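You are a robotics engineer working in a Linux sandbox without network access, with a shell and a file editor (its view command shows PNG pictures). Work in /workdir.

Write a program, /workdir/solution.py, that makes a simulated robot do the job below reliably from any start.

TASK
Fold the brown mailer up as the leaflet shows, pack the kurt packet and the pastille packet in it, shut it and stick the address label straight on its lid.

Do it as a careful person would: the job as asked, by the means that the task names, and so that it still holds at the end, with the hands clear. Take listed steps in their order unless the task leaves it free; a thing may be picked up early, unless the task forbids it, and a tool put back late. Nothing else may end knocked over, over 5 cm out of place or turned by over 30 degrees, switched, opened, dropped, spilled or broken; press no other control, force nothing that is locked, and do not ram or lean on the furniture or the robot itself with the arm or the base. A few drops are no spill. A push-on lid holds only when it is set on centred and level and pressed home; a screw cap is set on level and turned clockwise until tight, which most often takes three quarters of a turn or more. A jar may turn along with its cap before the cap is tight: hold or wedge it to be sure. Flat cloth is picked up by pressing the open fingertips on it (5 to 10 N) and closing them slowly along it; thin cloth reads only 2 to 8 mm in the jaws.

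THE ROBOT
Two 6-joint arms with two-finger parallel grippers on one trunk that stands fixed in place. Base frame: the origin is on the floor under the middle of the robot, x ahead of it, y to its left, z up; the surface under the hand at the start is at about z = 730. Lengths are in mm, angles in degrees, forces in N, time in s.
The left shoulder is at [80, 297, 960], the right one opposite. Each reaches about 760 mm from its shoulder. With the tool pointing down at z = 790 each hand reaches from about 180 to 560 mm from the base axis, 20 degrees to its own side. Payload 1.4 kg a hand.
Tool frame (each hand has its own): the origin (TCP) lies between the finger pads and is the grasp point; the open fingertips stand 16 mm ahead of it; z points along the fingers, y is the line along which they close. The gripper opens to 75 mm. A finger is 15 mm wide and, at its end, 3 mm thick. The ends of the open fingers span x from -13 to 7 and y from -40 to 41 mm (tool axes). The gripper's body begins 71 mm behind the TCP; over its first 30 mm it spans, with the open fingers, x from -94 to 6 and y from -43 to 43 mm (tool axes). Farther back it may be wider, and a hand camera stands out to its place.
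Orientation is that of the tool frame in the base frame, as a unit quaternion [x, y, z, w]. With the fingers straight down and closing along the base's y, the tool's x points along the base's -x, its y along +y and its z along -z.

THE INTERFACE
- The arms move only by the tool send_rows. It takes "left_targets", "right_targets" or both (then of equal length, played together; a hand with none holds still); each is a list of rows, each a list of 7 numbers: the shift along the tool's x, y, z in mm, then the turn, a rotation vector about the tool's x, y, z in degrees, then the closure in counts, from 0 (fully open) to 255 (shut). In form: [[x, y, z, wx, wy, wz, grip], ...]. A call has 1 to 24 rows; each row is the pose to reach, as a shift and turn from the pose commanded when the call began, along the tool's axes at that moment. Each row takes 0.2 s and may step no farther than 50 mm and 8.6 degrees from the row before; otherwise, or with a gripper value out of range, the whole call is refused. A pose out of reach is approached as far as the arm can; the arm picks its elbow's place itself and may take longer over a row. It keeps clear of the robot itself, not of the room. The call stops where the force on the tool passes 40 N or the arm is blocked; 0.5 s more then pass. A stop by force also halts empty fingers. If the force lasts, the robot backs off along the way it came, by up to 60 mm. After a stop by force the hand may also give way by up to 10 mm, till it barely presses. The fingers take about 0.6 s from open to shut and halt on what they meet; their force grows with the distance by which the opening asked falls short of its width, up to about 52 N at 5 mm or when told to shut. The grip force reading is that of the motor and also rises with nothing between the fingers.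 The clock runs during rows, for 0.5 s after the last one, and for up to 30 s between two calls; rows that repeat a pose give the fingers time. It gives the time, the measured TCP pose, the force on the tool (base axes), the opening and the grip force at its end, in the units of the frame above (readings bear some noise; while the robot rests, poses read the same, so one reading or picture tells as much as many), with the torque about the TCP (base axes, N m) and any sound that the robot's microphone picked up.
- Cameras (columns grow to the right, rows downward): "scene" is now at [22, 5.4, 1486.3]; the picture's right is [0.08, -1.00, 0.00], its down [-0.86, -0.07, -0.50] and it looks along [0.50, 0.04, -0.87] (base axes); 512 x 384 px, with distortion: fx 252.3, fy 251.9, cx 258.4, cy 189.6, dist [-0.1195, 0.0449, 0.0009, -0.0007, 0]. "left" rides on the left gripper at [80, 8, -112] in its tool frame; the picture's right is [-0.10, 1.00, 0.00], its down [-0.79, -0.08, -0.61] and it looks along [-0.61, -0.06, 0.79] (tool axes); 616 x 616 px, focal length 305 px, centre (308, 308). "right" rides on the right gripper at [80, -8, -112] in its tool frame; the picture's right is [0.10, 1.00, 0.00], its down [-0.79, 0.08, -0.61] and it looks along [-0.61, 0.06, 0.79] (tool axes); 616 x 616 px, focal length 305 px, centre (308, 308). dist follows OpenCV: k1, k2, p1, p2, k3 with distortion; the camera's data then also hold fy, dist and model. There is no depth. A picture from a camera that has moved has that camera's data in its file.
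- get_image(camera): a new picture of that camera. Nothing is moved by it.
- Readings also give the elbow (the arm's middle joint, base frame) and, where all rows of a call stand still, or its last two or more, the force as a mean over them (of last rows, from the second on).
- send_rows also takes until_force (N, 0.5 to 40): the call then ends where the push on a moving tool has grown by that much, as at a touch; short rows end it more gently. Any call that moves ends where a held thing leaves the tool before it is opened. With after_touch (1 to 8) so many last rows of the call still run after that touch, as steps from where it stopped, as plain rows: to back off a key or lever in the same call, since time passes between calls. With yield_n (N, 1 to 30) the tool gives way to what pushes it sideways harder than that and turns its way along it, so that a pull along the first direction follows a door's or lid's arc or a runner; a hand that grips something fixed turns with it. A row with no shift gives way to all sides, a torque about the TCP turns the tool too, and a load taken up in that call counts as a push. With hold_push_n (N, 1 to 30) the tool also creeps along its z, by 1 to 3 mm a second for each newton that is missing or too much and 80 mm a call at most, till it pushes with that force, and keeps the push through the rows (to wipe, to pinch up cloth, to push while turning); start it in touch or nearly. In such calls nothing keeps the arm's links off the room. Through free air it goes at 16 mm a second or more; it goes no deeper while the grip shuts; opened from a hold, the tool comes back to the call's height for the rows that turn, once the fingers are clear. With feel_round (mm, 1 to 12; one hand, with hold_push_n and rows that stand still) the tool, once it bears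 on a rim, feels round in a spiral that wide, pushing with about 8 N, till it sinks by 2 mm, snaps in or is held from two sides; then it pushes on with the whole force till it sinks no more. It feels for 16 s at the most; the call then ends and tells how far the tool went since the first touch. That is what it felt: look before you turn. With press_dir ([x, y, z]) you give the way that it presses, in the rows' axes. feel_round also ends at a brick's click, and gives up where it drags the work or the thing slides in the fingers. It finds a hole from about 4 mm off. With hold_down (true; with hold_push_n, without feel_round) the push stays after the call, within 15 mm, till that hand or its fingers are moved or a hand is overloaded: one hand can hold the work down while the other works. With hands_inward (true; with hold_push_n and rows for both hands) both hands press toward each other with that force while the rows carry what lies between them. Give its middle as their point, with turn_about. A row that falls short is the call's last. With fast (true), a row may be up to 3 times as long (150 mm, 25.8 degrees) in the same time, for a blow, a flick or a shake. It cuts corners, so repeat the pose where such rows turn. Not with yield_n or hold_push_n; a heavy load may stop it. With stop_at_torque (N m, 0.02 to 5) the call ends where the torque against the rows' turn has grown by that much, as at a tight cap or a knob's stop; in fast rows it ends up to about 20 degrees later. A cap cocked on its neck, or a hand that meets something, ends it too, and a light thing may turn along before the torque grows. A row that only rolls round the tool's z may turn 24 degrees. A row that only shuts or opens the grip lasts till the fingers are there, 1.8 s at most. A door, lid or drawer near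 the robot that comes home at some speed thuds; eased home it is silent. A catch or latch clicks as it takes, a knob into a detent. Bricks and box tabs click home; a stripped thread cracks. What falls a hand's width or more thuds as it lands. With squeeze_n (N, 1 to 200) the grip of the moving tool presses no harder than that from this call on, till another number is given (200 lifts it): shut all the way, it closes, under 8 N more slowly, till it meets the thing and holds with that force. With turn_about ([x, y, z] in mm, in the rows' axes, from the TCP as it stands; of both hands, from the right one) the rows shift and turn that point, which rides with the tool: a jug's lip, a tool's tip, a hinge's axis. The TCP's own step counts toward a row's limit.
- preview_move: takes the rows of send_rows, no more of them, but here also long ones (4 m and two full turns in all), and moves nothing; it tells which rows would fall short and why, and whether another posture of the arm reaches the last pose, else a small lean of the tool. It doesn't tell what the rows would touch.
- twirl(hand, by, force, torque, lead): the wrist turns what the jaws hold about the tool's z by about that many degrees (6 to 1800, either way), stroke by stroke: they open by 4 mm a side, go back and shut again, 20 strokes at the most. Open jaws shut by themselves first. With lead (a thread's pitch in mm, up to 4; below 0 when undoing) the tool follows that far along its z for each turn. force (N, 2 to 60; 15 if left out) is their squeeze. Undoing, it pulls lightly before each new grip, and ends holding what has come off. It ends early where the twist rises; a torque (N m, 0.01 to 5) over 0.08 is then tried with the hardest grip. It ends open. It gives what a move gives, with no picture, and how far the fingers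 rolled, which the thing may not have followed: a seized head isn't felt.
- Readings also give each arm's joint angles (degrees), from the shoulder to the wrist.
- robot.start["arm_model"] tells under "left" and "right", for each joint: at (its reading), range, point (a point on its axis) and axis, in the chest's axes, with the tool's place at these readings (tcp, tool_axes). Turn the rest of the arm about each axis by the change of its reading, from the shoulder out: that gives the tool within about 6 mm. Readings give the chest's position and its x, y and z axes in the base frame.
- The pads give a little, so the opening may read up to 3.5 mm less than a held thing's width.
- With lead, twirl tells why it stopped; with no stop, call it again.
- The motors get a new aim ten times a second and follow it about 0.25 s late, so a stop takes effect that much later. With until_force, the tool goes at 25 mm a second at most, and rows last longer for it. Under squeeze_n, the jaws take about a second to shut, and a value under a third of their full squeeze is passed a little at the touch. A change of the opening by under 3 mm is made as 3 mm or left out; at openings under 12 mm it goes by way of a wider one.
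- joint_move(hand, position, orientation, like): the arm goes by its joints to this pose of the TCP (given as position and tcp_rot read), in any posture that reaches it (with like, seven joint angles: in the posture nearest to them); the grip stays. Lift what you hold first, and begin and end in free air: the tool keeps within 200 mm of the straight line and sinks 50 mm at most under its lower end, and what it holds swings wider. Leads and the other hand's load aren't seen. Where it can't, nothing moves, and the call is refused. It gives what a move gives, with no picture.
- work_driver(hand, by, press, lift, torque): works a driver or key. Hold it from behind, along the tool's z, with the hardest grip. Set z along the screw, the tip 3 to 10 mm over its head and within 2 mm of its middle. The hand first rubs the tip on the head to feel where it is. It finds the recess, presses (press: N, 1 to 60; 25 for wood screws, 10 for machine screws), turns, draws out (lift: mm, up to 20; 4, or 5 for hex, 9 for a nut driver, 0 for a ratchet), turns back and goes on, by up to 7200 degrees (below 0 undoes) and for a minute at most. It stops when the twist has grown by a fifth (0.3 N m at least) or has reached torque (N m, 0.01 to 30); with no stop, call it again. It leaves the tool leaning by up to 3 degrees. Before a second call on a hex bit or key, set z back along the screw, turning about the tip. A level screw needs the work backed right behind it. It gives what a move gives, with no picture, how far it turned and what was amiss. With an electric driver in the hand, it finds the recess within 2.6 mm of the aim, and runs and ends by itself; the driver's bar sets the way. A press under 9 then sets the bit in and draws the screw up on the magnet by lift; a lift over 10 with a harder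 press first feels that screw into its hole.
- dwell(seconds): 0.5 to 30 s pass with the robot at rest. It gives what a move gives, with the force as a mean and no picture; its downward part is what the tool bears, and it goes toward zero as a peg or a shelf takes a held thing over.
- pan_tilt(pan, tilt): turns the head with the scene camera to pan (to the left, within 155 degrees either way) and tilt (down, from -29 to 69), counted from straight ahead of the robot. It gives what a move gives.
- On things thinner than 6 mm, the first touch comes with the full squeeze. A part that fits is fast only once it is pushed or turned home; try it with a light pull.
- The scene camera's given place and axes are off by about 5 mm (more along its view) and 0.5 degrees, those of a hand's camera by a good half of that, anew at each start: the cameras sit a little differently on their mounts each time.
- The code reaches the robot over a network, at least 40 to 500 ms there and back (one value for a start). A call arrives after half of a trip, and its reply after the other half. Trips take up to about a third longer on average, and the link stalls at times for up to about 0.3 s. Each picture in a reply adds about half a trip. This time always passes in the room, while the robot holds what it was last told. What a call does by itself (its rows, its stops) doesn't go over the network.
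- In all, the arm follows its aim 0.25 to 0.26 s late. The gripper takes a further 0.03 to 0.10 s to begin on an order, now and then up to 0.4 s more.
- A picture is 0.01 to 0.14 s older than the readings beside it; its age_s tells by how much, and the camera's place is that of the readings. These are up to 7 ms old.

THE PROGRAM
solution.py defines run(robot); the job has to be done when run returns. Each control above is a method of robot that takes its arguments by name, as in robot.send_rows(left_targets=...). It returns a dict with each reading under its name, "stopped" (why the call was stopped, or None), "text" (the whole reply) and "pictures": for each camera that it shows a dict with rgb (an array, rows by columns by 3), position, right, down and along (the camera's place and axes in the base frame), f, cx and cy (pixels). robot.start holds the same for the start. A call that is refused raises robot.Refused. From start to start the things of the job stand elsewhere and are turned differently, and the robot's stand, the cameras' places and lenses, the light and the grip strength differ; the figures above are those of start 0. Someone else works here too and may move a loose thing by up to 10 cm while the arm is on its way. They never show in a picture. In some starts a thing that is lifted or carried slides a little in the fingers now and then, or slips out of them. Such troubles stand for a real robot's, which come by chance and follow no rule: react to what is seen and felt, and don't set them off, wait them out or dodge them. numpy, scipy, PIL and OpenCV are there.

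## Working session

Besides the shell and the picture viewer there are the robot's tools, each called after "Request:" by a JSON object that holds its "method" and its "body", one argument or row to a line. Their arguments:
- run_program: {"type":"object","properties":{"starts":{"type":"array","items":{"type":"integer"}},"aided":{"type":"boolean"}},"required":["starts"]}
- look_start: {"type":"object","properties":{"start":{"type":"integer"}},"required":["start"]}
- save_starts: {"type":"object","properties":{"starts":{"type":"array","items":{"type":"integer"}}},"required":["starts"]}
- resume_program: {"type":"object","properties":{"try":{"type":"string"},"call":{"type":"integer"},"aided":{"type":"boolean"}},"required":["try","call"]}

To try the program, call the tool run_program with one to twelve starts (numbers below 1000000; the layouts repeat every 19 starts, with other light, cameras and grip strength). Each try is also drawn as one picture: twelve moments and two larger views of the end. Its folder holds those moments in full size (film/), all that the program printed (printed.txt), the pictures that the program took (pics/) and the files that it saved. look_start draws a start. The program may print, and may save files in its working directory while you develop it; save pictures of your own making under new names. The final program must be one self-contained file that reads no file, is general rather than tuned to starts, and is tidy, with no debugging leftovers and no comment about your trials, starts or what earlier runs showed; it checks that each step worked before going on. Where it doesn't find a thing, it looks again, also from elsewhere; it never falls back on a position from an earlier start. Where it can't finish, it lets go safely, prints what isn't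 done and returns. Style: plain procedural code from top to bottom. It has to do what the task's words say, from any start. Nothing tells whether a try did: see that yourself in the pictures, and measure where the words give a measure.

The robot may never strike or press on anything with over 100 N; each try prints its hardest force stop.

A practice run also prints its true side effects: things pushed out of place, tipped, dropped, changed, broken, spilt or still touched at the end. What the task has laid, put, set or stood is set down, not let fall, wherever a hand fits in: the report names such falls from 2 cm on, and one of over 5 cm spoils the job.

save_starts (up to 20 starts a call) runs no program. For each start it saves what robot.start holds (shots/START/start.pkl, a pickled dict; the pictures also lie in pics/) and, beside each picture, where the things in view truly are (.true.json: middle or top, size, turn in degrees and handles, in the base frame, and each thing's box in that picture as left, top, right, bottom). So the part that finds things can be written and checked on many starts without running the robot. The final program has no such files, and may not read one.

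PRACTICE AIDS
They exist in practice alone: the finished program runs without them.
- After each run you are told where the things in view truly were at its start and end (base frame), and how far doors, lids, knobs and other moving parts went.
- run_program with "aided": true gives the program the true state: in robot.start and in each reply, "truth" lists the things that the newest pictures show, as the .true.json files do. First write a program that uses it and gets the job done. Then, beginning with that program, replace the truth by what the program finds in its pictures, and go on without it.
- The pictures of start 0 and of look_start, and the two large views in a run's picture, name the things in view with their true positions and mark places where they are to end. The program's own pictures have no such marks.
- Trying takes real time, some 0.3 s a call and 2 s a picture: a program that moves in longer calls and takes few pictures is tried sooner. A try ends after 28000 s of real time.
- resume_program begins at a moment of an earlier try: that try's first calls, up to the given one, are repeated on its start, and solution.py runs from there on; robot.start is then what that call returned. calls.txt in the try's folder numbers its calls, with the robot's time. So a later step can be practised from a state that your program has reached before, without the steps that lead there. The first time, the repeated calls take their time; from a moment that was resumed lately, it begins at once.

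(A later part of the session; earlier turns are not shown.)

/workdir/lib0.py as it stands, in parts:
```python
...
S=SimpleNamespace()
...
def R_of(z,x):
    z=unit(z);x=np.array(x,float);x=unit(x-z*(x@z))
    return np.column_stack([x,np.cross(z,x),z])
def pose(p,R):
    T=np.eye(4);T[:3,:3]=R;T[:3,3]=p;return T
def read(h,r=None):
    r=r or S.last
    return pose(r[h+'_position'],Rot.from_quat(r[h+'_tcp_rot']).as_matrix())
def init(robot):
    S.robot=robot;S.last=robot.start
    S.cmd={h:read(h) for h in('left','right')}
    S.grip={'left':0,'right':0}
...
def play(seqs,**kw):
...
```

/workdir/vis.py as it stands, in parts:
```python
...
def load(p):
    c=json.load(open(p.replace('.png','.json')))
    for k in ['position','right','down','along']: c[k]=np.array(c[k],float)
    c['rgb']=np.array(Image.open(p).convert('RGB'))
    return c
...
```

```bash
cd /workdir; cat runs/004_start0/printed.txt | grep -v '^left_\|^chest\|^head' | cut -c1-200
```

```text
moved right t 3.2 pos [392.3 -49.5 852.7] err [-7.7  0.5  2.7] [ 0.1  0.8 -0.8] F [-9.4 -6.  -2.8]
hold right t 4.6 pos [394.  -49.1 853.7] err [-6.   0.9  3.7] [ 0.3  0.6 -0.3] F [-9.5 -5.5 -1.4]
hold right t 6.1 pos [394.2 -49.1 853.7] err [-5.8  0.9  3.7] [ 0.3  0.6 -0.3] F [-10.1  -5.   -0.5]
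hold right t 7.5 pos [394.4 -49.  853.7] err [-5.6  1.   3.7] [ 0.5  0.5 -0.3] F [-8.5 -5.1 -1.2]
dwell right t 11.3 pos [394.8 -48.7 853.9] err [-5.2  1.3  3.9] [ 0.5  0.3 -0.3] F [-9.5 -4.  -0.6]
step [2 0 0] right t 12.3 pos [395.5 -48.7 854.5] err [-6.5  1.3  4.5] [ 0.5  0.2 -0.2] F [-11.6  -5.8  -1.3]
step [2 0 0] right t 13.4 pos [399.1 -46.8 854.8] err [-4.9  3.2  4.8] [ 0.7 -0.1 -0.1] F [-11.5  -6.4  -1.7]
step [2 0 0] right t 14.5 pos [401.1 -46.2 855.3] err [-4.9  3.8  5.3] [ 0.9 -0.3 -0. ] F [-11.6  -6.   -0.8]
step [2 0 0] right t 15.6 pos [404.7 -45.3 856.4] err [-3.3  4.7  6.4] [ 1.  -0.6 -0.1] F [-11.9  -5.2  -1.8]
step [2 0 0] right t 16.6 pos [405.6 -45.6 854.9] err [-4.4  4.4  4.9] [ 0.9 -0.3 -0.1] F [-12.1  -5.7  -2.5]
step [2 0 0] right t 17.8 pos [407.9 -45.3 855.3] err [-4.1  4.7  5.3] [ 0.9 -0.5 -0.1] F [-11.9  -7.1  -2.4]
step [2 0 0] right t 18.9 pos [409.8 -44.7 856.3] err [-4.2  5.3  6.3] [ 1.  -0.5 -0.1] F [-12.4  -6.2  -1.8]
step [-2  0  0] right t 19.9 pos [410.2 -44.5 856.4] err [-1.8  5.5  6.4] [ 1.  -0.5 -0. ] F [-5.9 -2.2 -0.5]
step [-2  0  0] right t 20.9 pos [410.6 -44.5 856.7] err [0.6 5.5 6.7] [ 1.  -0.6 -0.1] F [1.4 1.5 2. ]
step [-2  0  0] right t 21.9 pos [407.9 -45.9 854.2] err [-0.1  4.1  4.2] [ 0.7 -0.1 -0.1] F [4.6 3.3 2.6]
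step [-2  0  0] right t 23.0 pos [404.8 -48.  851.3] err [-1.2  2.   1.3] [ 0.3  0.6 -0. ] F [6.6 4.4 1.6]
step [-2  0  0] right t 24.0 pos [403.  -48.1 848.8] err [-1.   1.9 -1.2] [ 0.1  0.8 -0. ] F [7.5 5.5 0.6]
step [-2  0  0] right t 25.0 pos [400.6 -49.4 845.3] err [-1.4  0.6 -4.7] [-0.1  1.1  0.1] F [8.1 5.8 0.6]
step [-2  0  0] right t 26.1 pos [398.3 -49.7 843. ] err [-1.7  0.3 -7. ] [-0.5  1.5  0.1] F [10.6  6.4  0.9]
step [0 2 0] right t 27.1 pos [397.8 -49.4 842.5] err [-2.2 -1.4 -7.5] [-0.5  1.5  0.2] F [ 8.   4.  -0.2]
step [0 2 0] right t 28.1 pos [397.4 -49.5 842.6] err [-2.6 -3.5 -7.4] [-0.5  1.6  0.2] F [ 2.5  1.4 -1. ]
step [0 2 0] right t 29.2 pos [397.3 -49.2 842.6] err [-2.7 -5.2 -7.4] [-0.5  1.6  0.2] F [ 1.4  0.1 -1.8]
step [0 2 0] right t 30.2 pos [395.8 -47.5 842.8] err [-4.2 -5.5 -7.2] [-0.5  1.6  0.3] F [-2.8 -2.8 -2.6]
step [0 2 0] right t 31.2 pos [397.9 -44.2 845.2] err [-2.1 -4.2 -4.8] [0.  1.  0.3] F [-5.7 -5.5 -2.7]
step [0 2 0] right t 32.3 pos [399.6 -42.3 846.9] err [-0.4 -4.3 -3.1] [0.2 0.6 0.3] F [-6.3 -6.5 -1.7]
step [0 2 0] right t 33.3 pos [399.8 -39.4 848.8] err [-0.2 -3.4 -1.2] [0.5 0.5 0.5] F [-7.6 -5.8 -3. ]
step [ 0 -2  0] right t 34.3 pos [399.9 -39.3 849. ] err [-0.1 -1.3 -1. ] [0.5 0.5 0.5] F [-2.7 -3.2 -0.6]
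step [ 0 -2  0] right t 35.4 pos [400.1 -39.4 849. ] err [ 0.1  0.6 -1. ] [0.3 0.3 0.3] F [-0.6 -1.2  0. ]
step [ 0 -2  0] right t 36.4 pos [400.6 -39.9 849.2] err [ 0.6  2.1 -0.8] [0.5 0.2 0.3] F [6.  3.9 0.7]
step [ 0 -2  0] right t 37.5 pos [400.8 -40.9 848.3] err [ 0.8  3.1 -1.7] [0.5 0.3 0.2] F [6.  4.5 1.2]
step [ 0 -2  0] right t 38.5 pos [399.9 -42.2 847.4] err [-0.1  3.8 -2.6] [0.2 0.6 0.1] F [7.  5.8 1.3]
step [ 0 -2  0] right t 39.5 pos [396.6 -44.9 844.9] err [-3.4  3.1 -5.1] [-0.2  1.3  0.1] F [7.4 6.  0.1]
step [ 0 -2  0] right t 40.5 pos [396.2 -46.1 843.2] err [-3.8  3.9 -6.8] [-0.3  1.4 -0. ] F [9.3 6.3 0.7]
step [ 0  0 -2] right t 41.6 pos [395.2 -46.6 840.7] err [-4.8  3.4 -7.3] [-0.5  1.5 -0. ] F [9.1 7.3 1. ]
step [ 0  0 -2] right t 42.6 pos [395.7 -46.6 839.7] err [-4.3  3.4 -6.3] [-0.2  1.4 -0. ] F [8.8 6.3 0.7]
step [ 0  0 -2] right t 43.6 pos [396.3 -46.4 838.7] err [-3.7  3.6 -5.3] [-0.2  1.1 -0. ] F [8.6 6.9 0.2]
step [ 0  0 -2] right t 44.7 pos [396.2 -46.3 837.8] err [-3.8  3.7 -4.2] [-0.2  1.1 -0. ] F [ 6.7  6.1 -0.4]
step [ 0  0 -2] right t 45.7 pos [397.4 -45.8 837.1] err [-2.6  4.2 -2.9] [ 0.  1. -0.] F [6.6 5.8 1.3]
step [ 0  0 -2] right t 46.8 pos [396.5 -46.1 835.3] err [-3.5  3.9 -2.7] [-0.1  1.  -0. ] F [7.6 5.6 0.4]
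step [ 0  0 -2] right t 47.8 pos [397.3 -46.  834.4] err [-2.7  4.  -1.6] [ 0.   0.8 -0. ] F [6.2 4.9 0.3]
step [0 0 2] right t 48.8 pos [397.4 -46.  834.4] err [-2.6  4.  -3.6] [ 0.1  0.8 -0. ] F [ 4.8  4.8 -0.3]
step [0 0 2] right t 49.9 pos [397.2 -46.3 834.6] err [-2.8  3.7 -5.4] [ 0.   0.8 -0. ] F [ 5.1  4.6 -0.9]
step [0 0 2] right t 50.9 pos [397.1 -46.5 834.8] err [-2.9  3.5 -7.2] [ 0.   0.9 -0.1] F [ 4.3  4.2 -0.6]
step [0 0 2] right t 51.9 pos [397.  -46.7 834.7] err [-3.   3.3 -9.3] [ 0.   0.9 -0.1] F [ 1.6  2.  -2.3]
step [0 0 2] right t 52.9 pos [395.9 -47.3 835.2] err [ -4.1   2.7 -10.8] [-0.2  1.3 -0.1] F [-0.2 -0.1 -2.7]
step [0 0 2] right t 54.0 pos [394.7 -48.6 835.6] err [ -5.3   1.4 -12.4] [-0.3  1.5 -0.1] F [-2.1 -0.7 -3.5]
step [0 0 2] right t 55.0 pos [394.2 -49.1 836. ] err [ -5.8   0.9 -14. ] [-0.5  1.6 -0.1] F [-2.1  0.8 -3.6]
115.70126509666443
to [450, 0, 800] right t 57.0 pos [460.4   3.3 807. ] err [10.4  3.3  7. ] [ 1.9 -2.2  0.5] F [-8.  -7.3  0.1]
  corr right t 58.0 pos [426.3 -15.6 774.5] err [-13.3 -12.3 -18.5] [-2.6  4.7  0.5] F [14.3  7.8 -3.3]
  corr right t 59.1 pos [465.2  11.  822.1] err [ 1.9 -1.3  3.6] [ 3.3 -3.9  0.5] F [-4.8 -4.8  2.9]
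  corr right t 60.1 pos [416.2 -21.6 763.3] err [-31.9 -22.9 -33.1] [-3.3  5.7  0.3] F [12.2  7.8 -4.5]
to [350, 0, 800] right t 62.3 pos [333.4 -13.4 776.8] err [-16.6 -13.4 -23.2] [-1.1  2.2  0.7] F [ 8.1  5.8 -1.9]
  corr right t 63.4 pos [358.9   8.8 808.8] err [ -7.7  -4.6 -14.4] [ 1.7 -1.1  0.5] F [-0.2 -1.8 -0.3]
  corr right t 64.4 pos [338.4  -8.9 792.7] err [-19.3 -13.5 -21.7] [-1.4  2.3  0.5] F [ 6.8  5.5 -2.7]
  corr right t 65.5 pos [357.3   7.3 810. ] err [-12.   -6.2 -11.7] [ 1.4 -0.7  0.5] F [-4.1 -4.6  0.4]
to [350, -100, 800] right t 67.9 pos [ 330.3 -107.4  779.3] err [-19.7  -7.4 -20.7] [-0.8  2.1 -0.7] F [ 7.1  5.7 -2.8]
  corr right t 69.1 pos [353.2 -96.3 800.8] err [-16.5  -3.7 -19.9] [ 0.5  0.  -0.3] F [-3.  -0.8 -2. ]
  corr right t 70.1 pos [351.2 -99.7 801.5] err [-15.3  -3.4 -18.4] [ 0.1  0.7 -0.3] F [ 6.6  6.4 -1.7]
  corr right t 71.1 pos [ 349. -101.  800.] err [-16.3  -4.4 -18.4] [-0.1  1.  -0.3] F [ 6.8  5.3 -1.1]
to [350, -100, 760] right t 73.0 pos [ 338.1 -105.4  756.3] err [-11.9  -5.4  -3.7] [ 0.6 -0.3 -0.2] F [-0.2  0.4  2.6]
  corr right t 74.0 pos [ 347.3 -100.7  753.3] err [-14.6  -6.1 -10.4] [ 0.9 -0.7 -0.2] F [-5.2 -2.5  2.3]
  corr right t 75.0 pos [ 348.5 -100.3  757.7] err [-16.1  -6.4 -12.7] [ 0.7 -0.5 -0.2] F [-6.2 -2.6  0.7]
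  corr right t 76.1 pos [ 349.2 -100.3  759.8] err [-16.9  -6.7 -12.9] [ 0.6 -0.2 -0.2] F [-7.1 -3.3  1.8]
155.77088141441345
 right t 78.7 pos [ 290.7 -197.7  746.9] err [ -9.3   2.3 -13.1] [ 1.6  0.  -0.9] F [ 4.6  3.7 -1.4]
z 756 right t 80.2 pos [ 291.6 -196.   747. ] err [-8.4  4.  -9. ] [ 2.6 -0.5 -0.3] F [2.4 3.8 2.8]
z 752 right t 81.3 pos [ 291.8 -196.   746.6] err [-8.2  4.  -5.4] [ 2.6 -0.6 -0.3] F [0.1 3.2 4.6]
z 748 right t 82.3 pos [ 291.8 -195.9  745.9] err [-8.2  4.1 -2.1] [ 2.6 -0.6 -0.3] F [-2.6  3.1 12.1]
z 744 right t 83.3 pos [ 291.8 -195.9  745.4] err [-8.2  4.1  1.4] [ 2.6 -0.6 -0.3] F [-3.6  1.7 15.4]
z 740 right t 84.4 pos [ 291.7 -195.8  744.9] err [-8.3  4.2  4.9] [ 2.6 -0.6 -0.3] F [-4.4  0.8 19.6]
z 736 right t 85.4 pos [ 291.8 -195.8  744.5] err [-8.2  4.2  8.5] [ 2.7 -0.2 -0.3] F [-3.9 -0.1 23.2]
z 732 right t 86.5 pos [ 292. -196.  744.] err [-8.  4. 12.] [ 3.1  0.1 -0.3] F [-3.4  1.4 25.4]
z 728 right t 87.5 pos [ 292.1 -195.8  743.5] err [-7.9  4.2 15.5] [ 3.   0.3 -0.5] F [-2.7  0.2 29.9]
z 724 right t 88.5 pos [ 291.2 -196.2  742.1] err [-8.8  3.8 18.1] [ 2.9  0.8 -0.5] F [-2.3 -0.9 32.3]
time_s: 88.5
right_position: [291.2, -196.2, 742.1]
right_tcp_rot: [0.004, 1.0, 0.025, -0.007]
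right_ft_force: [-2.3, -0.9, 32.3]
right_ft_torque: [-0.04, 0.0, -0.1]
right_gripper_width: 0.0
right_gripper_force: 40.3
right_joint angles: [19.0, 29.6, 0.0, 129.7, 20.6, 87.0, 19.3]
right_elbow: [201.9, -251.0, 1189.1]
right joints allow a turn about the tool's z of: [100.0, -140.0]
 right t 90.5 pos [ 281.2 -206.5  778.3] err [-18.8  -6.5 -21.7] [ 0.7  1.  -0.5] F [-0.3  0.5 -4.1]
STOP stopped in row 13 (right hand): the force on the tool changed by as much as was asked; the commanded pose now lies on the row's line, as far along as the tool got
 right t 93.9 pos [ 290.2 -201.9  744.7] err [0. 0. 0.] [0. 0. 0.] F [-0.8  0.   1.6]
time_s: 93.9
right_position: [290.2, -201.9, 744.7]
right_tcp_rot: [0.003, 1.0, 0.011, 0.003]
right_ft_force: [-0.8, 0.0, 1.6]
right_ft_torque: [-0.06, -0.1, 0.01]
right_gripper_width: 0.0
right_gripper_force: 40.5
right_joint angles: [19.0, 28.2, 0.0, 130.9, 20.2, 88.9, 19.3]
right_elbow: [197.0, -253.0, 1193.1]
right joints allow a turn about the tool's z of: [100.0, -150.0]
stopped in row 13 (right hand): the force on the tool changed by as much as was asked; the commanded pose now lies on the row's line, as far along as the tool got
 right t 94.9 pos [ 290.2 -201.8  744.7] err [0.  0.1 0. ] [0. 0. 0.] F [0.3 0.6 2.1]
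 right t 96.5 pos [ 296.4 -201.   790.5] err [-3.6 -1.  -9.5] [ 0.5  0.9 -0.1] F [ 0.  -0.8 -3.6]
```

```bash
cd /workdir && cat > kin.py <<'EOF'
SIDE={'left':1.0,'right':-1.0}
QLO=np.array([-148,-88,2,-88,2,-118.]);QHI=np.array([173,118,175,88,178,118.])
L_UP,L_FA,L_FB,L_W,L_T,L_X=264.,245.,60.,74.,166.4,44.2
def rx(a): c,s=np.cos(a),np.sin(a); return np.array([[1,0,0],[0,c,-s],[0,s,c]])
def ry(a): c,s=np.cos(a),np.sin(a); return np.array([[c,0,s],[0,1,0],[-s,0,c]])
def rz(a): c,s=np.cos(a),np.sin(a); return np.array([[c,-s,0],[s,c,0],[0,0,1]])
def chain(h,q):
    s=SIDE[h];q=np.radians(q)
    R=rz(-s*q[0]);p0=np.array([60,300*s,960.]);P=[p0];A=[np.array([0,0,-s])]
    p=p0+R@[20,0,0];P.append(p);A.append(R[:,1]);R=R@ry(q[1])
    p=p+R@[0,0,L_UP];P.append(p);A.append(R[:,1]);R=R@ry(q[2])
    p=p+R@[-L_FB,0,L_FA];P.append(p);A.append(R[:,1]);R=R@ry(q[3])
    p=p+R@[0,0,L_W];P.append(p);A.append(-s*R[:,0]);R=R@rx(-s*(q[4]-np.pi/2))
    P.append(p);A.append(-s*R[:,2]);R=R@rz(-s*q[5])
    return pose(p+R@[L_X,0,L_T],R),np.array(P),np.array(A)
def fk(h,q): return chain(h,q)[0]
def ik(h,T):
    s=SIDE[h];R=T[:3,:3]
    w=T[:3,3]-R@[L_X,0,L_T]-[60,300*s,960.]
    a=np.arctan2(w[1],w[0]);M=rz(-a)@R
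    side=-np.arcsin(np.clip(M[1,2],-1,1));pitch=np.arctan2(M[0,2],M[2,2])%(2*np.pi)
    N=(ry(pitch)@rx(side)).T@M;roll=np.arctan2(N[1,0],N[0,0])
    r=np.hypot(w[0],w[1])-20-L_W*np.sin(pitch);z=w[2]-L_W*np.cos(pitch)
    lf=np.hypot(L_FA,L_FB);c=(r*r+z*z-L_UP**2-lf**2)/(2*L_UP*lf)
    bend=np.arccos(np.clip(c,-1,1))
    q2=np.arctan2(r,z)-np.arctan2(lf*np.sin(bend),L_UP+lf*np.cos(bend));q3=bend+np.arctan2(L_FB,L_FA)
    return np.degrees([-s*a,q2,q3,pitch-q2-q3,np.pi/2-s*side,-s*roll])
def joints(h,r=None):
    return np.delete(np.array((r or S.last)[h+'_joint angles'],float),2)
EOF
cat lib0.py kin.py > /tmp/t.py; cat >> /tmp/t.py <<'EOF'
np.set_printoptions(precision=2)
for s in [0,3,10,16]:
    d=pickle.load(open(f'shots/{s}/start.pkl','rb'))
    for h in SIDE:
        q=np.delete(d['arm_model'][h]['at'],2);T,P,A=chain(h,q);M=read(h,d)
        print(s,h,T[:3,3]-M[:3,3],Rot.from_matrix(T[:3,:3]@M[:3,:3].T).as_rotvec(degrees=True),ik(h,T)-q,np.abs(A-np.delete(d['arm_model'][h]['axis'],2,0)).max())
EOF
python3 /tmp/t.py
```

```text
0 left [-0.38  0.19 -0.01] [-0.    0.07  0.09] [0. 0. 0. 0. 0. 0.] 5.2594677952488844e-05
0 right [-0.16  0.05 -0.13] [0.02 0.11 0.05] [ 0. -0. -0.  0.  0.  0.] 5.6714956492330895e-05
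3 left [-0.34  0.02 -0.09] [-0.07  0.    0.07] [ 0.  0. -0.  0.  0.  0.] 0.00011981508130832607
3 right [-0.06  0.18  0.04] [-0.02  0.03  0.03] [ 0.  0.  0. -0.  0.  0.] 4.985054254648299e-05
10 left [-0.45  0.24 -0.05] [ 0.01 -0.03 -0.01] [-0.  0.  0. -0.  0. -0.] 0.00017434941908664394
10 right [-0.19  0.15 -0.22] [-0.05 -0.01 -0.05] [ 0. -0.  0.  0.  0. -0.] 8.404282599569339e-05
16 left [-0.41  0.28 -0.07] [-0.01 -0.    0.06] [ 0. -0.  0.  0.  0.  0.] 9.138560932160297e-05
16 right [-0.13  0.02 -0.07] [ 0.01  0.01 -0.04] [ 0. -0.  0.  0.  0.  0.] 0.00011874904911194847
```

```bash
cd /workdir && cat > exp.py <<'EOF'
def run(robot):
    init(robot)
    rng=np.random.default_rng(1);log=[]
    def rnd(h):
        s=SIDE[h]
        while True:
            p=[rng.uniform(280,520),s*rng.uniform(130,260),rng.uniform(830,880)]
            z=[rng.uniform(-.3,.7),rng.uniform(-.5,.3)*s,-1];a=rng.uniform(-1.2,1.2)
            T=pose(p,R_of(z,[-np.cos(a),np.sin(a),0]));q=ik(h,T)
            if (q>QLO+8).all() and (q<QHI-8).all() and q[2]>40: return q
    q={h:ik(h,S.cmd[h]) for h in SIDE}
    def goq(qn,n=None,hold=0):
        if n is None: n=int(max(np.abs(qn[h]-q[h]).max() for h in SIDE)/3.5)+1
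        play({h:[fk(h,q[h]+(qn[h]-q[h])*min(i/n,1)) for i in range(1,n+1+hold)] for h in SIDE})
        q.update(qn);log.append((dict(q),{k:v for k,v in S.last.items() if k not in('pictures','text')}))
    for i in range(4):
        goq({h:rnd(h) for h in SIDE})
        for amp in (6,6,3,3,1.5,1.5):
            goq({h:q[h]+rng.choice([-1,1],6)*amp*rng.uniform(.5,1,6)*[1,.5,.7,1,1,1] for h in SIDE})
        goq(dict(q),hold=2)
    pickle.dump(log,open('log.pkl','wb'))
EOF
cat lib0.py kin.py exp.py > solution.py
```

```text
(no output)
```

Request:
{"method": "run_program", "body": {
  "starts": [0,7,12]
}}

```text
start 0: the program ran to its end; ended at 59 s after 34 calls; force stops 0; side effects: none; picture: runs/005_start0/film.png
truly, at the start (base frame, mm): brown mailer middle [418.0, 52.0, 731.0], turned -132.0 degrees; kurt packet middle [549.0, 519.0, 740.0], turned 119.0 degrees; brown mailer inside top [421.0, 49.0, 733.0], turned -132.0 degrees; pastille packet middle [305.0, 373.0, 739.0], turned 162.0 degrees; address label middle [431.0, -371.0, 805.0], turned -67.0 degrees; brown mailer right wall top middle [309.0, -71.0, 731.0], turned to 0.0 degrees (shut 90.0, open 0.0); brown mailer right inner wall middle [286.0, -97.0, 731.0], turned to 0.0 degrees (shut 90.0, open 0.0); brown mailer right outer wall middle [332.0, -45.0, 731.0], turned to 0.0 degrees (shut 90.0, open 0.0); brown mailer right front ear middle [265.0, 22.0, 731.0], turned to -0.0 degrees (shut 90.0, open 0.0); brown mailer left front ear middle [429.0, 207.0, 731.0], turned to -0.0 degrees (shut 90.0, open 0.0); brown mailer front wall middle [347.0, 115.0, 731.0], turned to 0.0 degrees (shut 90.0, open 0.0); brown mailer right back ear middle [406.0, -103.0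, 731.0], turned to 0.0 degrees (shut 90.0, open 0.0); brown mailer left outer wall middle [504.0, 149.0, 731.0], turned to 0.0 degrees (shut 90.0, open 0.0); brown mailer left wall top middle [527.0, 175.0, 731.0], turned to 0.0 degrees (shut 90.0, open 0.0); brown mailer left inner wall middle [550.0, 201.0, 731.0], turned to 0.0 degrees (shut 90.0, open 0.0); brown mailer back wall middle [490.0, -11.0, 731.0], turned to -0.0 degrees (shut 90.0, open 0.0)
truly, at the end (base frame, mm): brown mailer middle [418.0, 52.0, 731.0], turned -132.0 degrees; kurt packet middle [549.0, 519.0, 740.0], turned 119.0 degrees; brown mailer inside top [421.0, 49.0, 733.0], turned -132.0 degrees; pastille packet middle [305.0, 373.0, 739.0], turned 162.0 degrees; address label middle [431.0, -371.0, 805.0], turned -67.0 degrees; brown mailer right inner wall middle [286.0, -97.0, 731.0], turned to 0.0 degrees (shut 90.0, open 0.0); brown mailer right wall top middle [309.0, -71.0, 731.0], turned to 0.0 degrees (shut 90.0, open 0.0); brown mailer left front ear middle [429.0, 207.0, 731.0], turned to -0.0 degrees (shut 90.0, open 0.0); brown mailer right back ear middle [406.0, -103.0, 731.0], turned to 0.0 degrees (shut 90.0, open 0.0); brown mailer right outer wall middle [332.0, -45.0, 731.0], turned to 0.0 degrees (shut 90.0, open 0.0); brown mailer front wall middle [347.0, 115.0, 731.0], turned to 0.0 degrees (shut 90.0, open 0.0); brown mailer right lid wing middle [487.0, -157.0, 731.0], turned to 0.0 degrees (shut 90.0, open 0.0); brown mailer right front ear middle [265.0, 22.0, 731.0], turned to -0.0 degrees (shut 90.0, open 0.0); brown mailer left outer wall middle [504.0, 149.0, 731.0], turned to 0.0 degrees (shut 90.0, open 0.0); brown mailer left wall top middle [527.0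, 175.0, 731.0], turned to 0.0 degrees (shut 90.0, open 0.0); label feeder middle [462.0, -358.0, 767.0], turned -67.0 degrees
truly, parts that move: brown mailer right wall top turns from 90 (shut) to 0 (open) degrees: 0 at the start, 0 to 0 on the way, 0 at the end; brown mailer right inner wall turns from 90 (shut) to 0 (open) degrees: 0 at the start, 0 to 0 on the way, 0 at the end; brown mailer right outer wall turns from 90 (shut) to 0 (open) degrees: 0 at the start, 0 to 0 on the way, 0 at the end; brown mailer right front ear turns from 90 (shut) to 0 (open) degrees: -0 at the start, -0 to -0 on the way, -0 at the end; brown mailer left front ear turns from 90 (shut) to 0 (open) degrees: -0 at the start, -0 to -0 on the way, -0 at the end; brown mailer front wall turns from 90 (shut) to 0 (open) degrees: 0 at the start, 0 to 0 on the way, 0 at the end; brown mailer right back ear turns from 90 (shut) to 0 (open) degrees: 0 at the start, 0 to 0 on the way, 0 at the end; brown mailer left outer wall turns from 90 (shut) to 0 (open) degrees: 0 at the start, 0 to 0 on the way, 0 at the end

start 7: the program ran to its end; ended at 51 s after 34 calls; force stops 0; side effects: none; picture: runs/005_start7/film.png
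truly, at the start (base frame, mm): brown mailer middle [516.0, -15.0, 731.0], turned 89.0 degrees; kurt packet middle [331.0, 389.0, 740.0], turned 134.0 degrees; brown mailer inside top [512.0, -15.0, 733.0], turned 89.0 degrees; pastille packet middle [338.0, 219.0, 739.0], turned -111.0 degrees; address label middle [314.0, -317.0, 805.0], turned -108.0 degrees; brown mailer left lid wing middle [323.0, -121.0, 731.0], turned to 0.0 degrees (shut 90.0, open 0.0); brown mailer lid middle [326.0, -11.0, 731.0], turned to -0.0 degrees (shut 90.0, open 0.0); brown mailer right lid wing middle [328.0, 100.0, 731.0], turned to 0.0 degrees (shut 90.0, open 0.0); brown mailer left back ear middle [419.0, -136.0, 731.0], turned to 0.0 degrees (shut 90.0, open 0.0); brown mailer right back ear middle [424.0, 111.0, 731.0], turned to 0.0 degrees (shut 90.0, open 0.0); brown mailer tuck flap middle [236.0, -9.0, 731.0], turned to -0.0 degrees (shut 90.0, open 0.0); brown mailer back wall middle [420.0, -13.0, 731.0], turned to -0.0 degrees (shut 90.0, open 0.0); brown mailer right inner wall middle [520.0, 184.0, 731.0], turned to 0.0 degrees (shut 90.0, open 0.0); brown mailer right wall top middle [520.0, 150.0, 731.0], turned to 0.0 degrees (shut 90.0, open 0.0); label feeder middle [346.0, -327.0, 767.0], turned -108.0 degrees; brown mailer right outer wall middle [519.0, 115.0, 731.0], turned to 0.0 degrees (shut 90.0, open 0.0)
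truly, at the end (base frame, mm): brown mailer middle [516.0, -15.0, 731.0], turned 89.0 degrees; kurt packet middle [331.0, 389.0, 740.0], turned 134.0 degrees; brown mailer inside top [512.0, -15.0, 733.0], turned 89.0 degrees; pastille packet middle [338.0, 219.0, 739.0], turned -111.0 degrees; address label middle [314.0, -317.0, 805.0], turned -108.0 degrees; brown mailer left lid wing middle [323.0, -121.0, 731.0], turned to 0.0 degrees (shut 90.0, open 0.0); brown mailer left back ear middle [419.0, -136.0, 731.0], turned to 0.0 degrees (shut 90.0, open 0.0); label feeder middle [346.0, -327.0, 767.0], turned -108.0 degrees; brown mailer right lid wing middle [328.0, 100.0, 731.0], turned to 0.0 degrees (shut 90.0, open 0.0); brown mailer lid middle [326.0, -11.0, 731.0], turned to -0.0 degrees (shut 90.0, open 0.0); brown mailer right back ear middle [424.0, 111.0, 731.0], turned to 0.0 degrees (shut 90.0, open 0.0); brown mailer tuck flap middle [236.0, -9.0, 731.0], turned to -0.0 degrees (shut 90.0, open 0.0); brown mailer back wall middle [420.0, -13.0, 731.0], turned to -0.0 degrees (shut 90.0, open 0.0); brown mailer right inner wall middle [520.0, 184.0, 731.0], turned to 0.0 degrees (shut 90.0, open 0.0); brown mailer left wall top middle [512.0, -180.0, 731.0], turned to 0.0 degrees (shut 90.0, open 0.0); brown mailer left inner wall middle [511.0, -214.0, 731.0], turned to 0.0 degrees (shut 90.0, open 0.0)
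truly, parts that move: brown mailer left lid wing turns from 90 (shut) to 0 (open) degrees: 0 at the start, 0 to 0 on the way, 0 at the end; brown mailer lid turns from 90 (shut) to 0 (open) degrees: -0 at the start, -0 to -0 on the way, -0 at the end; brown mailer right lid wing turns from 90 (shut) to 0 (open) degrees: 0 at the start, 0 to 0 on the way, 0 at the end; brown mailer left back ear turns from 90 (shut) to 0 (open) degrees: 0 at the start, 0 to 0 on the way, 0 at the end; brown mailer right back ear turns from 90 (shut) to 0 (open) degrees: 0 at the start, 0 to 0 on the way, 0 at the end; brown mailer tuck flap turns from 90 (shut) to 0 (open) degrees: -0 at the start, -0 to -0 on the way, -0 at the end; brown mailer back wall turns from 90 (shut) to 0 (open) degrees: -0 at the start, -0 to -0 on the way, -0 at the end; brown mailer right inner wall turns from 90 (shut) to 0 (open) degrees: 0 at the start, 0 to 0 on the way, 0 at the end

start 12: the program ran to its end; ended at 60 s after 34 calls; force stops 0; side effects: none; picture: runs/005_start12/film.png
truly, at the start (base frame, mm): brown mailer middle [427.0, 150.0, 731.0], turned -168.0 degrees; kurt packet middle [365.0, 518.0, 740.0], turned 108.0 degrees; brown mailer inside top [428.0, 146.0, 733.0], turned -168.0 degrees; pastille packet middle [348.0, 385.0, 739.0], turned -83.0 degrees; address label middle [418.0, -325.0, 805.0], turned -64.0 degrees; brown mailer right back ear middle [326.0, 31.0, 731.0], turned to 0.0 degrees (shut 90.0, open 0.0); brown mailer right lid wing middle [360.0, -60.0, 731.0], turned to 0.0 degrees (shut 90.0, open 0.0); brown mailer right inner wall middle [233.0, 107.0, 731.0], turned to 0.0 degrees (shut 90.0, open 0.0); brown mailer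 right wall top middle [266.0, 115.0, 731.0], turned to 0.0 degrees (shut 90.0, open 0.0); brown mailer right outer wall middle [300.0, 122.0, 731.0], turned to 0.0 degrees (shut 90.0, open 0.0); brown mailer right front ear middle [286.0, 216.0, 731.0], turned to -0.0 degrees (shut 90.0, open 0.0); brown mailer back wall middle [448.0, 56.0, 731.0], turned to -0.0 degrees (shut 90.0, open 0.0); brown mailer lid middle [467.0, -36.0, 731.0], turned to -0.0 degrees (shut 90.0, open 0.0); brown mailer front wall middle [407.0, 243.0, 731.0], turned to 0.0 degrees (shut 90.0, open 0.0); brown mailer tuck flap middle [487.0, -124.0, 731.0], turned to -0.0 degrees (shut 90.0, open 0.0); brown mailer left front ear middle [528.0, 268.0, 731.0], turned to -0.0 degrees (shut 90.0, open 0.0)
truly, at the end (base frame, mm): brown mailer middle [427.0, 150.0, 731.0], turned -168.0 degrees; kurt packet middle [365.0, 518.0, 740.0], turned 108.0 degrees; brown mailer inside top [428.0, 146.0, 733.0], turned -168.0 degrees; pastille packet middle [348.0, 385.0, 739.0], turned -83.0 degrees; address label middle [418.0, -325.0, 805.0], turned -64.0 degrees; brown mailer right front ear middle [286.0, 216.0, 731.0], turned to -0.0 degrees (shut 90.0, open 0.0); brown mailer front wall middle [407.0, 243.0, 731.0], turned to 0.0 degrees (shut 90.0, open 0.0); brown mailer right lid wing middle [360.0, -60.0, 731.0], turned to 0.0 degrees (shut 90.0, open 0.0); brown mailer right outer wall middle [300.0, 122.0, 731.0], turned to 0.0 degrees (shut 90.0, open 0.0); brown mailer right wall top middle [266.0, 115.0, 731.0], turned to 0.0 degrees (shut 90.0, open 0.0); brown mailer right inner wall middle [233.0, 107.0, 731.0], turned to 0.0 degrees (shut 90.0, open 0.0); label feeder middle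 [447.0, -311.0, 767.0], turned -64.0 degrees; brown mailer tuck flap middle [487.0, -124.0, 731.0], turned to -0.0 degrees (shut 90.0, open 0.0); brown mailer right back ear middle [326.0, 31.0, 731.0], turned to 0.0 degrees (shut 90.0, open 0.0); brown mailer left front ear middle [528.0, 268.0, 731.0], turned to -0.0 degrees (shut 90.0, open 0.0); brown mailer lid middle [467.0, -36.0, 731.0], turned to -0.0 degrees (shut 90.0, open 0.0)
truly, parts that move: brown mailer right back ear turns from 90 (shut) to 0 (open) degrees: 0 at the start, 0 to 0 on the way, 0 at the end; brown mailer right lid wing turns from 90 (shut) to 0 (open) degrees: 0 at the start, 0 to 0 on the way, 0 at the end; brown mailer right inner wall turns from 90 (shut) to 0 (open) degrees: 0 at the start, 0 to 0 on the way, 0 at the end; brown mailer right wall top turns from 90 (shut) to 0 (open) degrees: 0 at the start, 0 to 0 on the way, 0 at the end; brown mailer right outer wall turns from 90 (shut) to 0 (open) degrees: 0 at the start, 0 to 0 on the way, 0 at the end; brown mailer right front ear turns from 90 (shut) to 0 (open) degrees: -0 at the start, -0 to -0 on the way, -0 at the end; brown mailer back wall turns from 90 (shut) to 0 (open) degrees: -0 at the start, -0 to -0 on the way, -0 at the end; brown mailer lid turns from 90 (shut) to 0 (open) degrees: -0 at the start, -0 to -0 on the way, -0 at the end
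```

```bash
cd /workdir; ls runs runs/005*
```

```text
runs:
002_start0
003_start0
004_start0
005_start0
005_start12
005_start7

runs/005_start0:
calls.txt
film
film.png
log.pkl
pics
printed.txt
solution.py

runs/005_start12:
calls.txt
film
film.png
log.pkl
pics
printed.txt
solution.py

runs/005_start7:
calls.txt
film
film.png
log.pkl
pics
printed.txt
solution.py
```

```bash
cd /workdir && ls -l --time-style=full-iso runs/005*/log.pkl runs/005*/film.png | awk '{print $7,$9}'; cat lib0.py kin.py > /tmp/t.py; cat >> /tmp/t.py <<'EOF'
import matplotlib; matplotlib.use('Agg'); import matplotlib.pyplot as plt
fig,ax=plt.subplots(6,6,figsize=(18,13))
for si,s in enumerate([0,7,12]):
    L=pickle.load(open(f'runs/005_start{s}/log.pkl','rb'))
    for hi,h in enumerate(SIDE):
        qc=np.array([l[0][h] for l in L]);qm=np.array([joints(h,l[1]) for l in L])
        dq=qc[1:]-qm[:-1];e=(qc-qm)[1:]
        for j in range(6):
            a=ax[si*2+hi,j];a.scatter(np.clip(dq[:,j],-9,9),e[:,j],c=np.arange(len(e)),s=14);a.grid();a.set_ylim(-4,4);a.set_title(f'{s} {h} j{j+1}',fontsize=8)
plt.tight_layout();plt.savefig('v/a.png',dpi=80)
EOF
python3 /tmp/t.py
```

```text
00:00:00.000000000 runs/005_start0/film.png
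17:24:56.669819657 runs/005_start0/log.pkl
00:00:00.000000000 runs/005_start12/film.png
17:24:53.459529991 runs/005_start12/log.pkl
00:00:00.000000000 runs/005_start7/film.png
17:24:40.563811967 runs/005_start7/log.pklTraceback (most recent call last):
  File "/tmp/t.py", line 82, in <module>
    import matplotlib; matplotlib.use('Agg'); import matplotlib.pyplot as plt
    ^^^^^^^^^^^^^^^^^
ModuleNotFoundError: No module named 'matplotlib'
```

View /workdir/v/a.png

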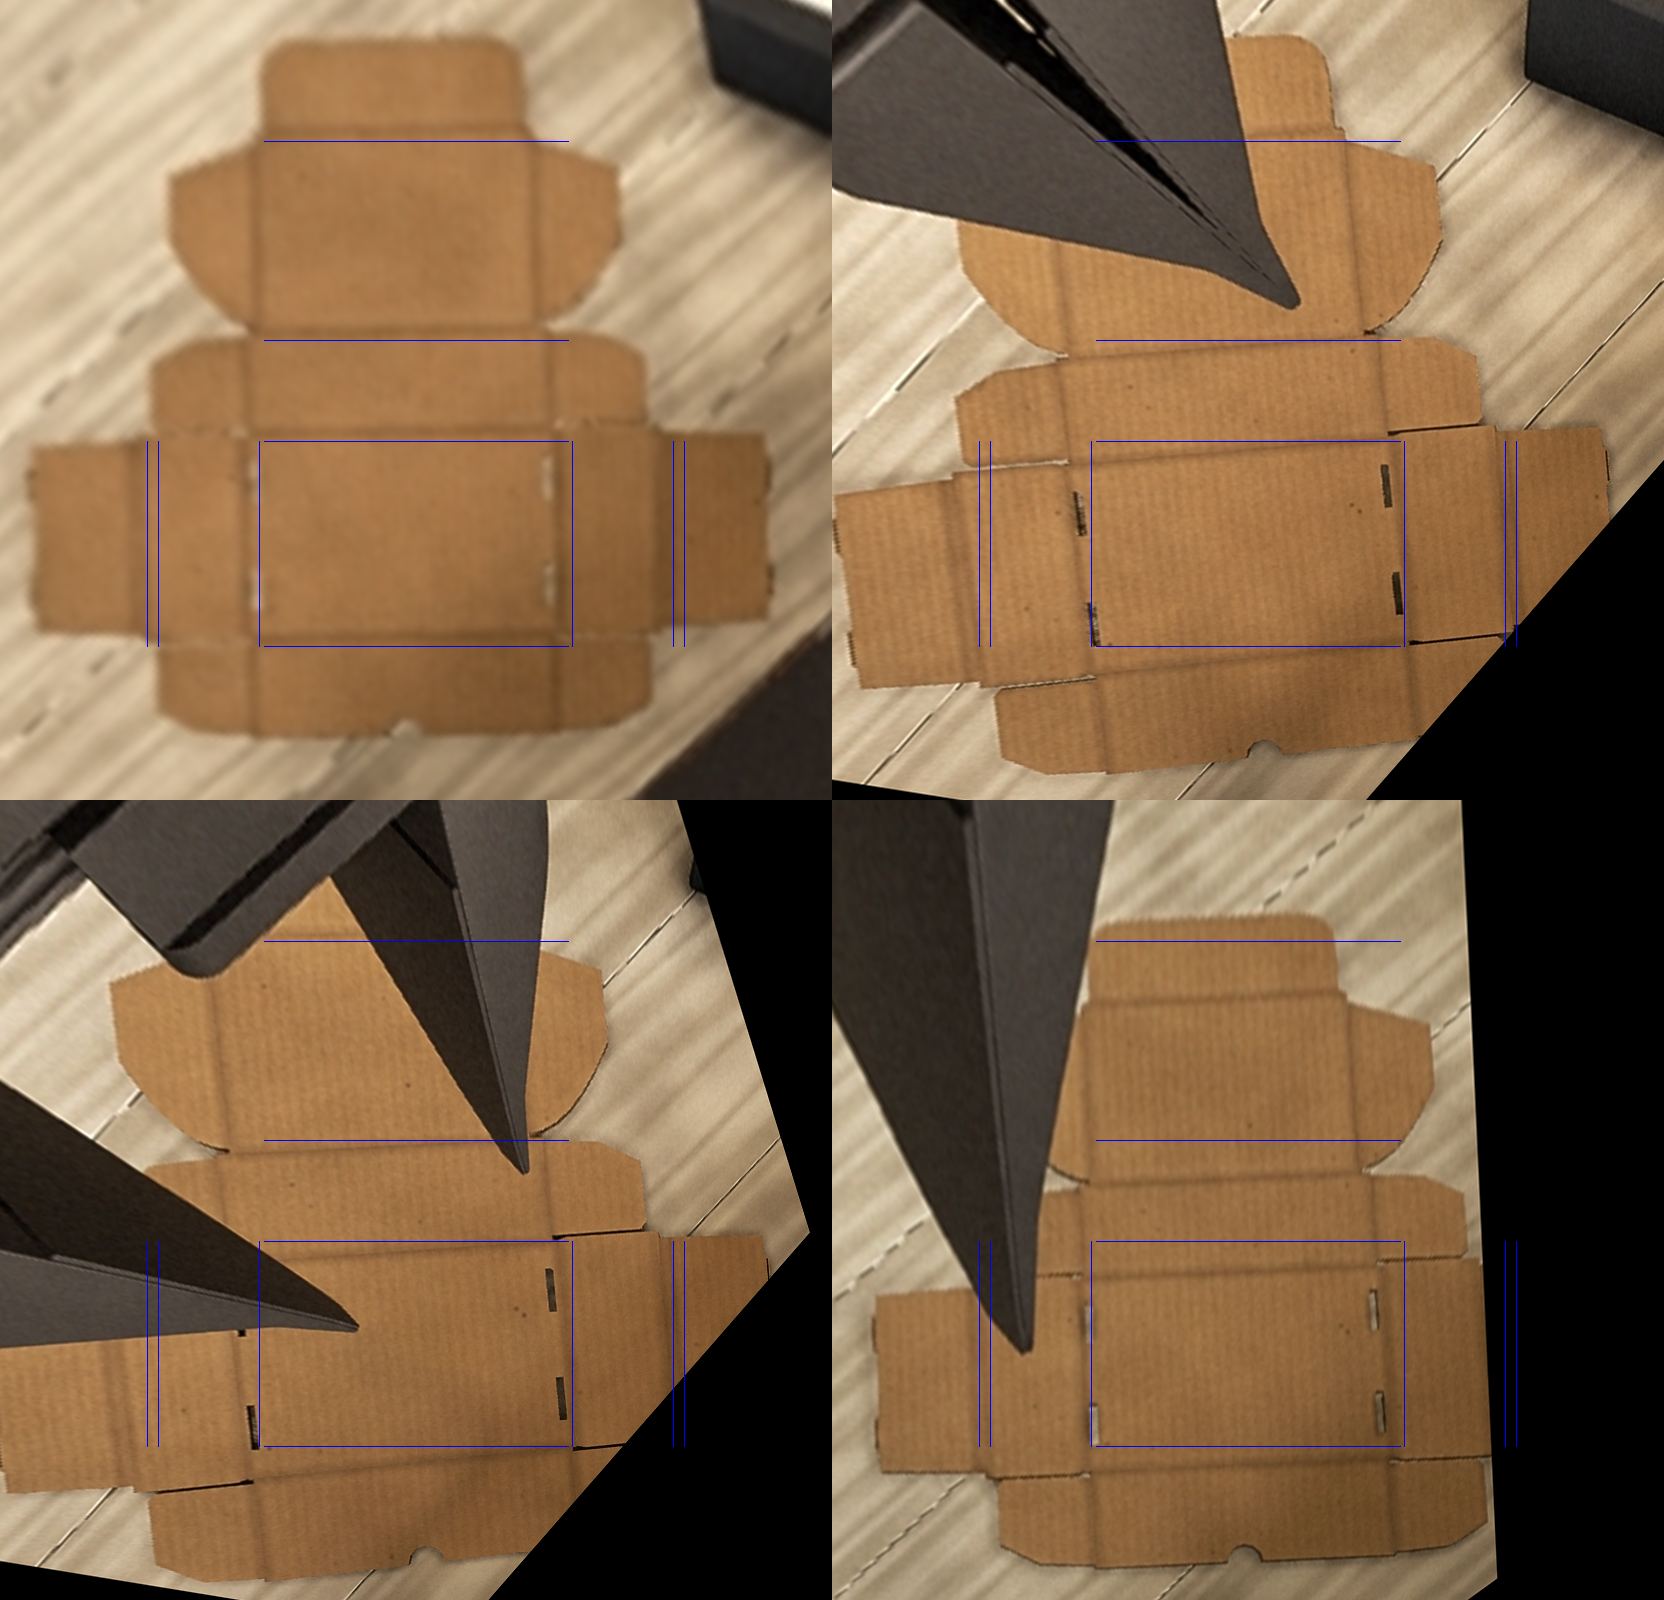

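```bash
cd /workdir && cat > plot.py <<'EOF'
import numpy as np,cv2
def panel(series,xr,yr,title='',w=260,h=170,line=False):
    im=np.full((h,w,3),255,np.uint8)
    f=lambda x,y:(int((x-xr[0])/(xr[1]-xr[0])*(w-1)),int((yr[1]-y)/(yr[1]-yr[0])*(h-1)))
    def ticks(r):
        s=10**np.floor(np.log10((r[1]-r[0])/2.01));return np.arange(np.ceil(r[0]/s)*s,r[1],s)
    for y in ticks(yr): cv2.line(im,f(xr[0],y),f(xr[1],y),(0,0,0) if abs(y)<1e-9 else (215,215,215))
    for x in ticks(xr): cv2.line(im,f(x,yr[0]),f(x,yr[1]),(0,0,0) if abs(x)<1e-9 else (235,235,235))
    C=[(200,0,0),(0,0,220),(0,150,0),(200,0,200),(0,150,200),(100,100,100)]
    for i,(X,Y) in enumerate(series):
        for k,(x,y) in enumerate(zip(X,Y)):
            cv2.circle(im,f(x,y),2,C[i%6],-1)
            if line and k: cv2.line(im,f(X[k-1],Y[k-1]),f(x,y),C[i%6])
    cv2.putText(im,title,(3,12),0,0.4,(0,0,0));cv2.rectangle(im,(0,0),(w-1,h-1),(0,0,0))
    return im
def grid(rows,fn): cv2.imwrite(fn,np.vstack([np.hstack(r) for r in rows]))
EOF
cat lib0.py kin.py > /tmp/t.py; cat >> /tmp/t.py <<'EOF'
import sys;sys.path.insert(0,'/workdir')
from plot import *
rows=[]
for si,s in enumerate([0,7,12]):
    L=pickle.load(open(f'runs/005_start{s}/log.pkl','rb'))
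    for hi,h in enumerate(SIDE):
        qc=np.array([l[0][h] for l in L]);qm=np.array([joints(h,l[1]) for l in L])
        dq=qc[1:]-qm[:-1];e=(qc-qm)[1:]
        rows.append([panel([(np.clip(dq[:,j],-9,9),e[:,j])],(-10,10),(-4,4),f'{s} {h} j{j+1}',220,150) for j in range(6)])
grid(rows,'v/p.png')
EOF
python3 /tmp/t.py
```

```text
(no output)
```

View /workdir/v/p.png

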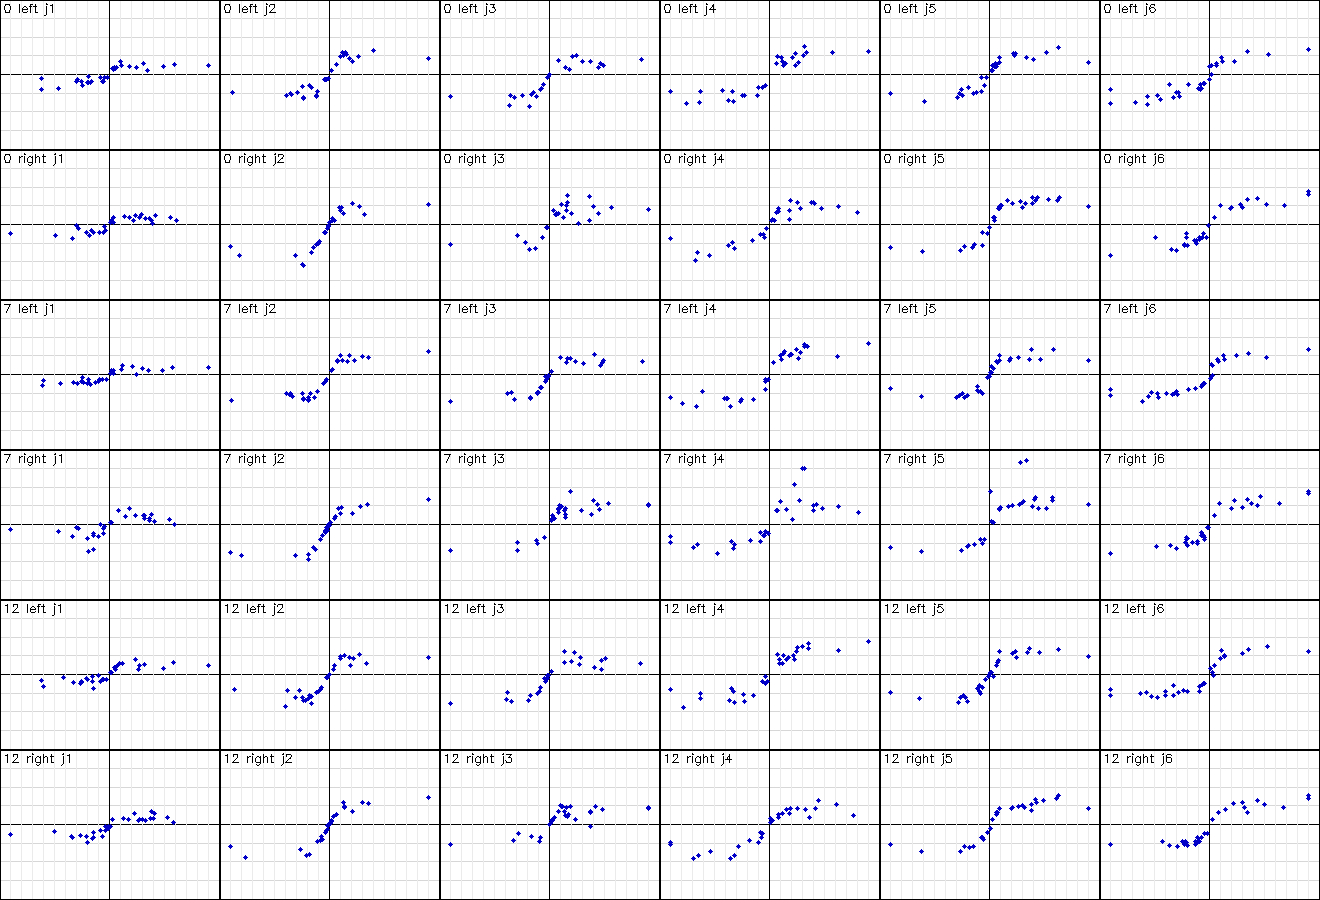

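```bash
cd /workdir && cat lib0.py kin.py > /tmp/t.py; cat >> /tmp/t.py <<'EOF'
np.set_printoptions(precision=2)
for s in [0,7,12]:
    L=pickle.load(open(f'runs/005_start{s}/log.pkl','rb'))
    for h in SIDE:
        E=[];TT=[]
        for q,r in L:
            qm=joints(h,r);T,P,A=chain(h,qm)
            J=np.vstack([np.cross(A,(T[:3,3]-P)/1000).T,A.T])
            tau=-J.T@np.r_[r[h+'_ft_force'],r[h+'_ft_torque']]
            E.append(np.radians(q[h]-qm));TT.append(tau)
        E=np.array(E);TT=np.array(TT)
        K=[np.polyfit(E[:,j],TT[:,j],1) for j in range(6)]
        print(s,h,np.array([k[0] for k in K]),np.array([k[1] for k in K]),np.array([np.std(TT[:,j]-np.polyval(K[j],E[:,j])) for j in range(6)]))
EOF
python3 /tmp/t.py
```

```text
0 left [ 39.67   0.13 107.13 -11.21   2.09   2.35] [-0.01 -0.17  0.53  0.09  0.02 -0.01] [0.25 0.73 0.63 0.97 0.24 0.11]
0 right [ 35.53   8.52 103.72  -2.52   5.55   2.82] [ 0.13  0.23  0.06  0.37 -0.01 -0.03] [0.33 0.74 0.78 1.04 0.25 0.15]
7 left [ 37.41  -2.79 120.6   -8.08   2.2    2.07] [ 0.   -0.16  0.39  0.19  0.04  0.  ] [0.22 0.74 0.68 1.1  0.21 0.12]
7 right [41.47 10.58 99.36  9.97 11.18  3.37] [ 0.05  0.27  0.05  0.47 -0.03 -0.03] [0.34 0.71 0.62 0.94 0.23 0.15]
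12 left [ 41.59  -0.59 102.06  -8.33   1.03   2.99] [-0.01 -0.04  0.43  0.16  0.02 -0.01] [0.26 0.72 0.69 0.98 0.24 0.12]
12 right [ 35.17   9.09 118.38   2.56   7.75   2.85] [ 0.18  0.19 -0.06  0.33 -0.   -0.01] [0.28 0.63 0.76 0.98 0.22 0.14]
```

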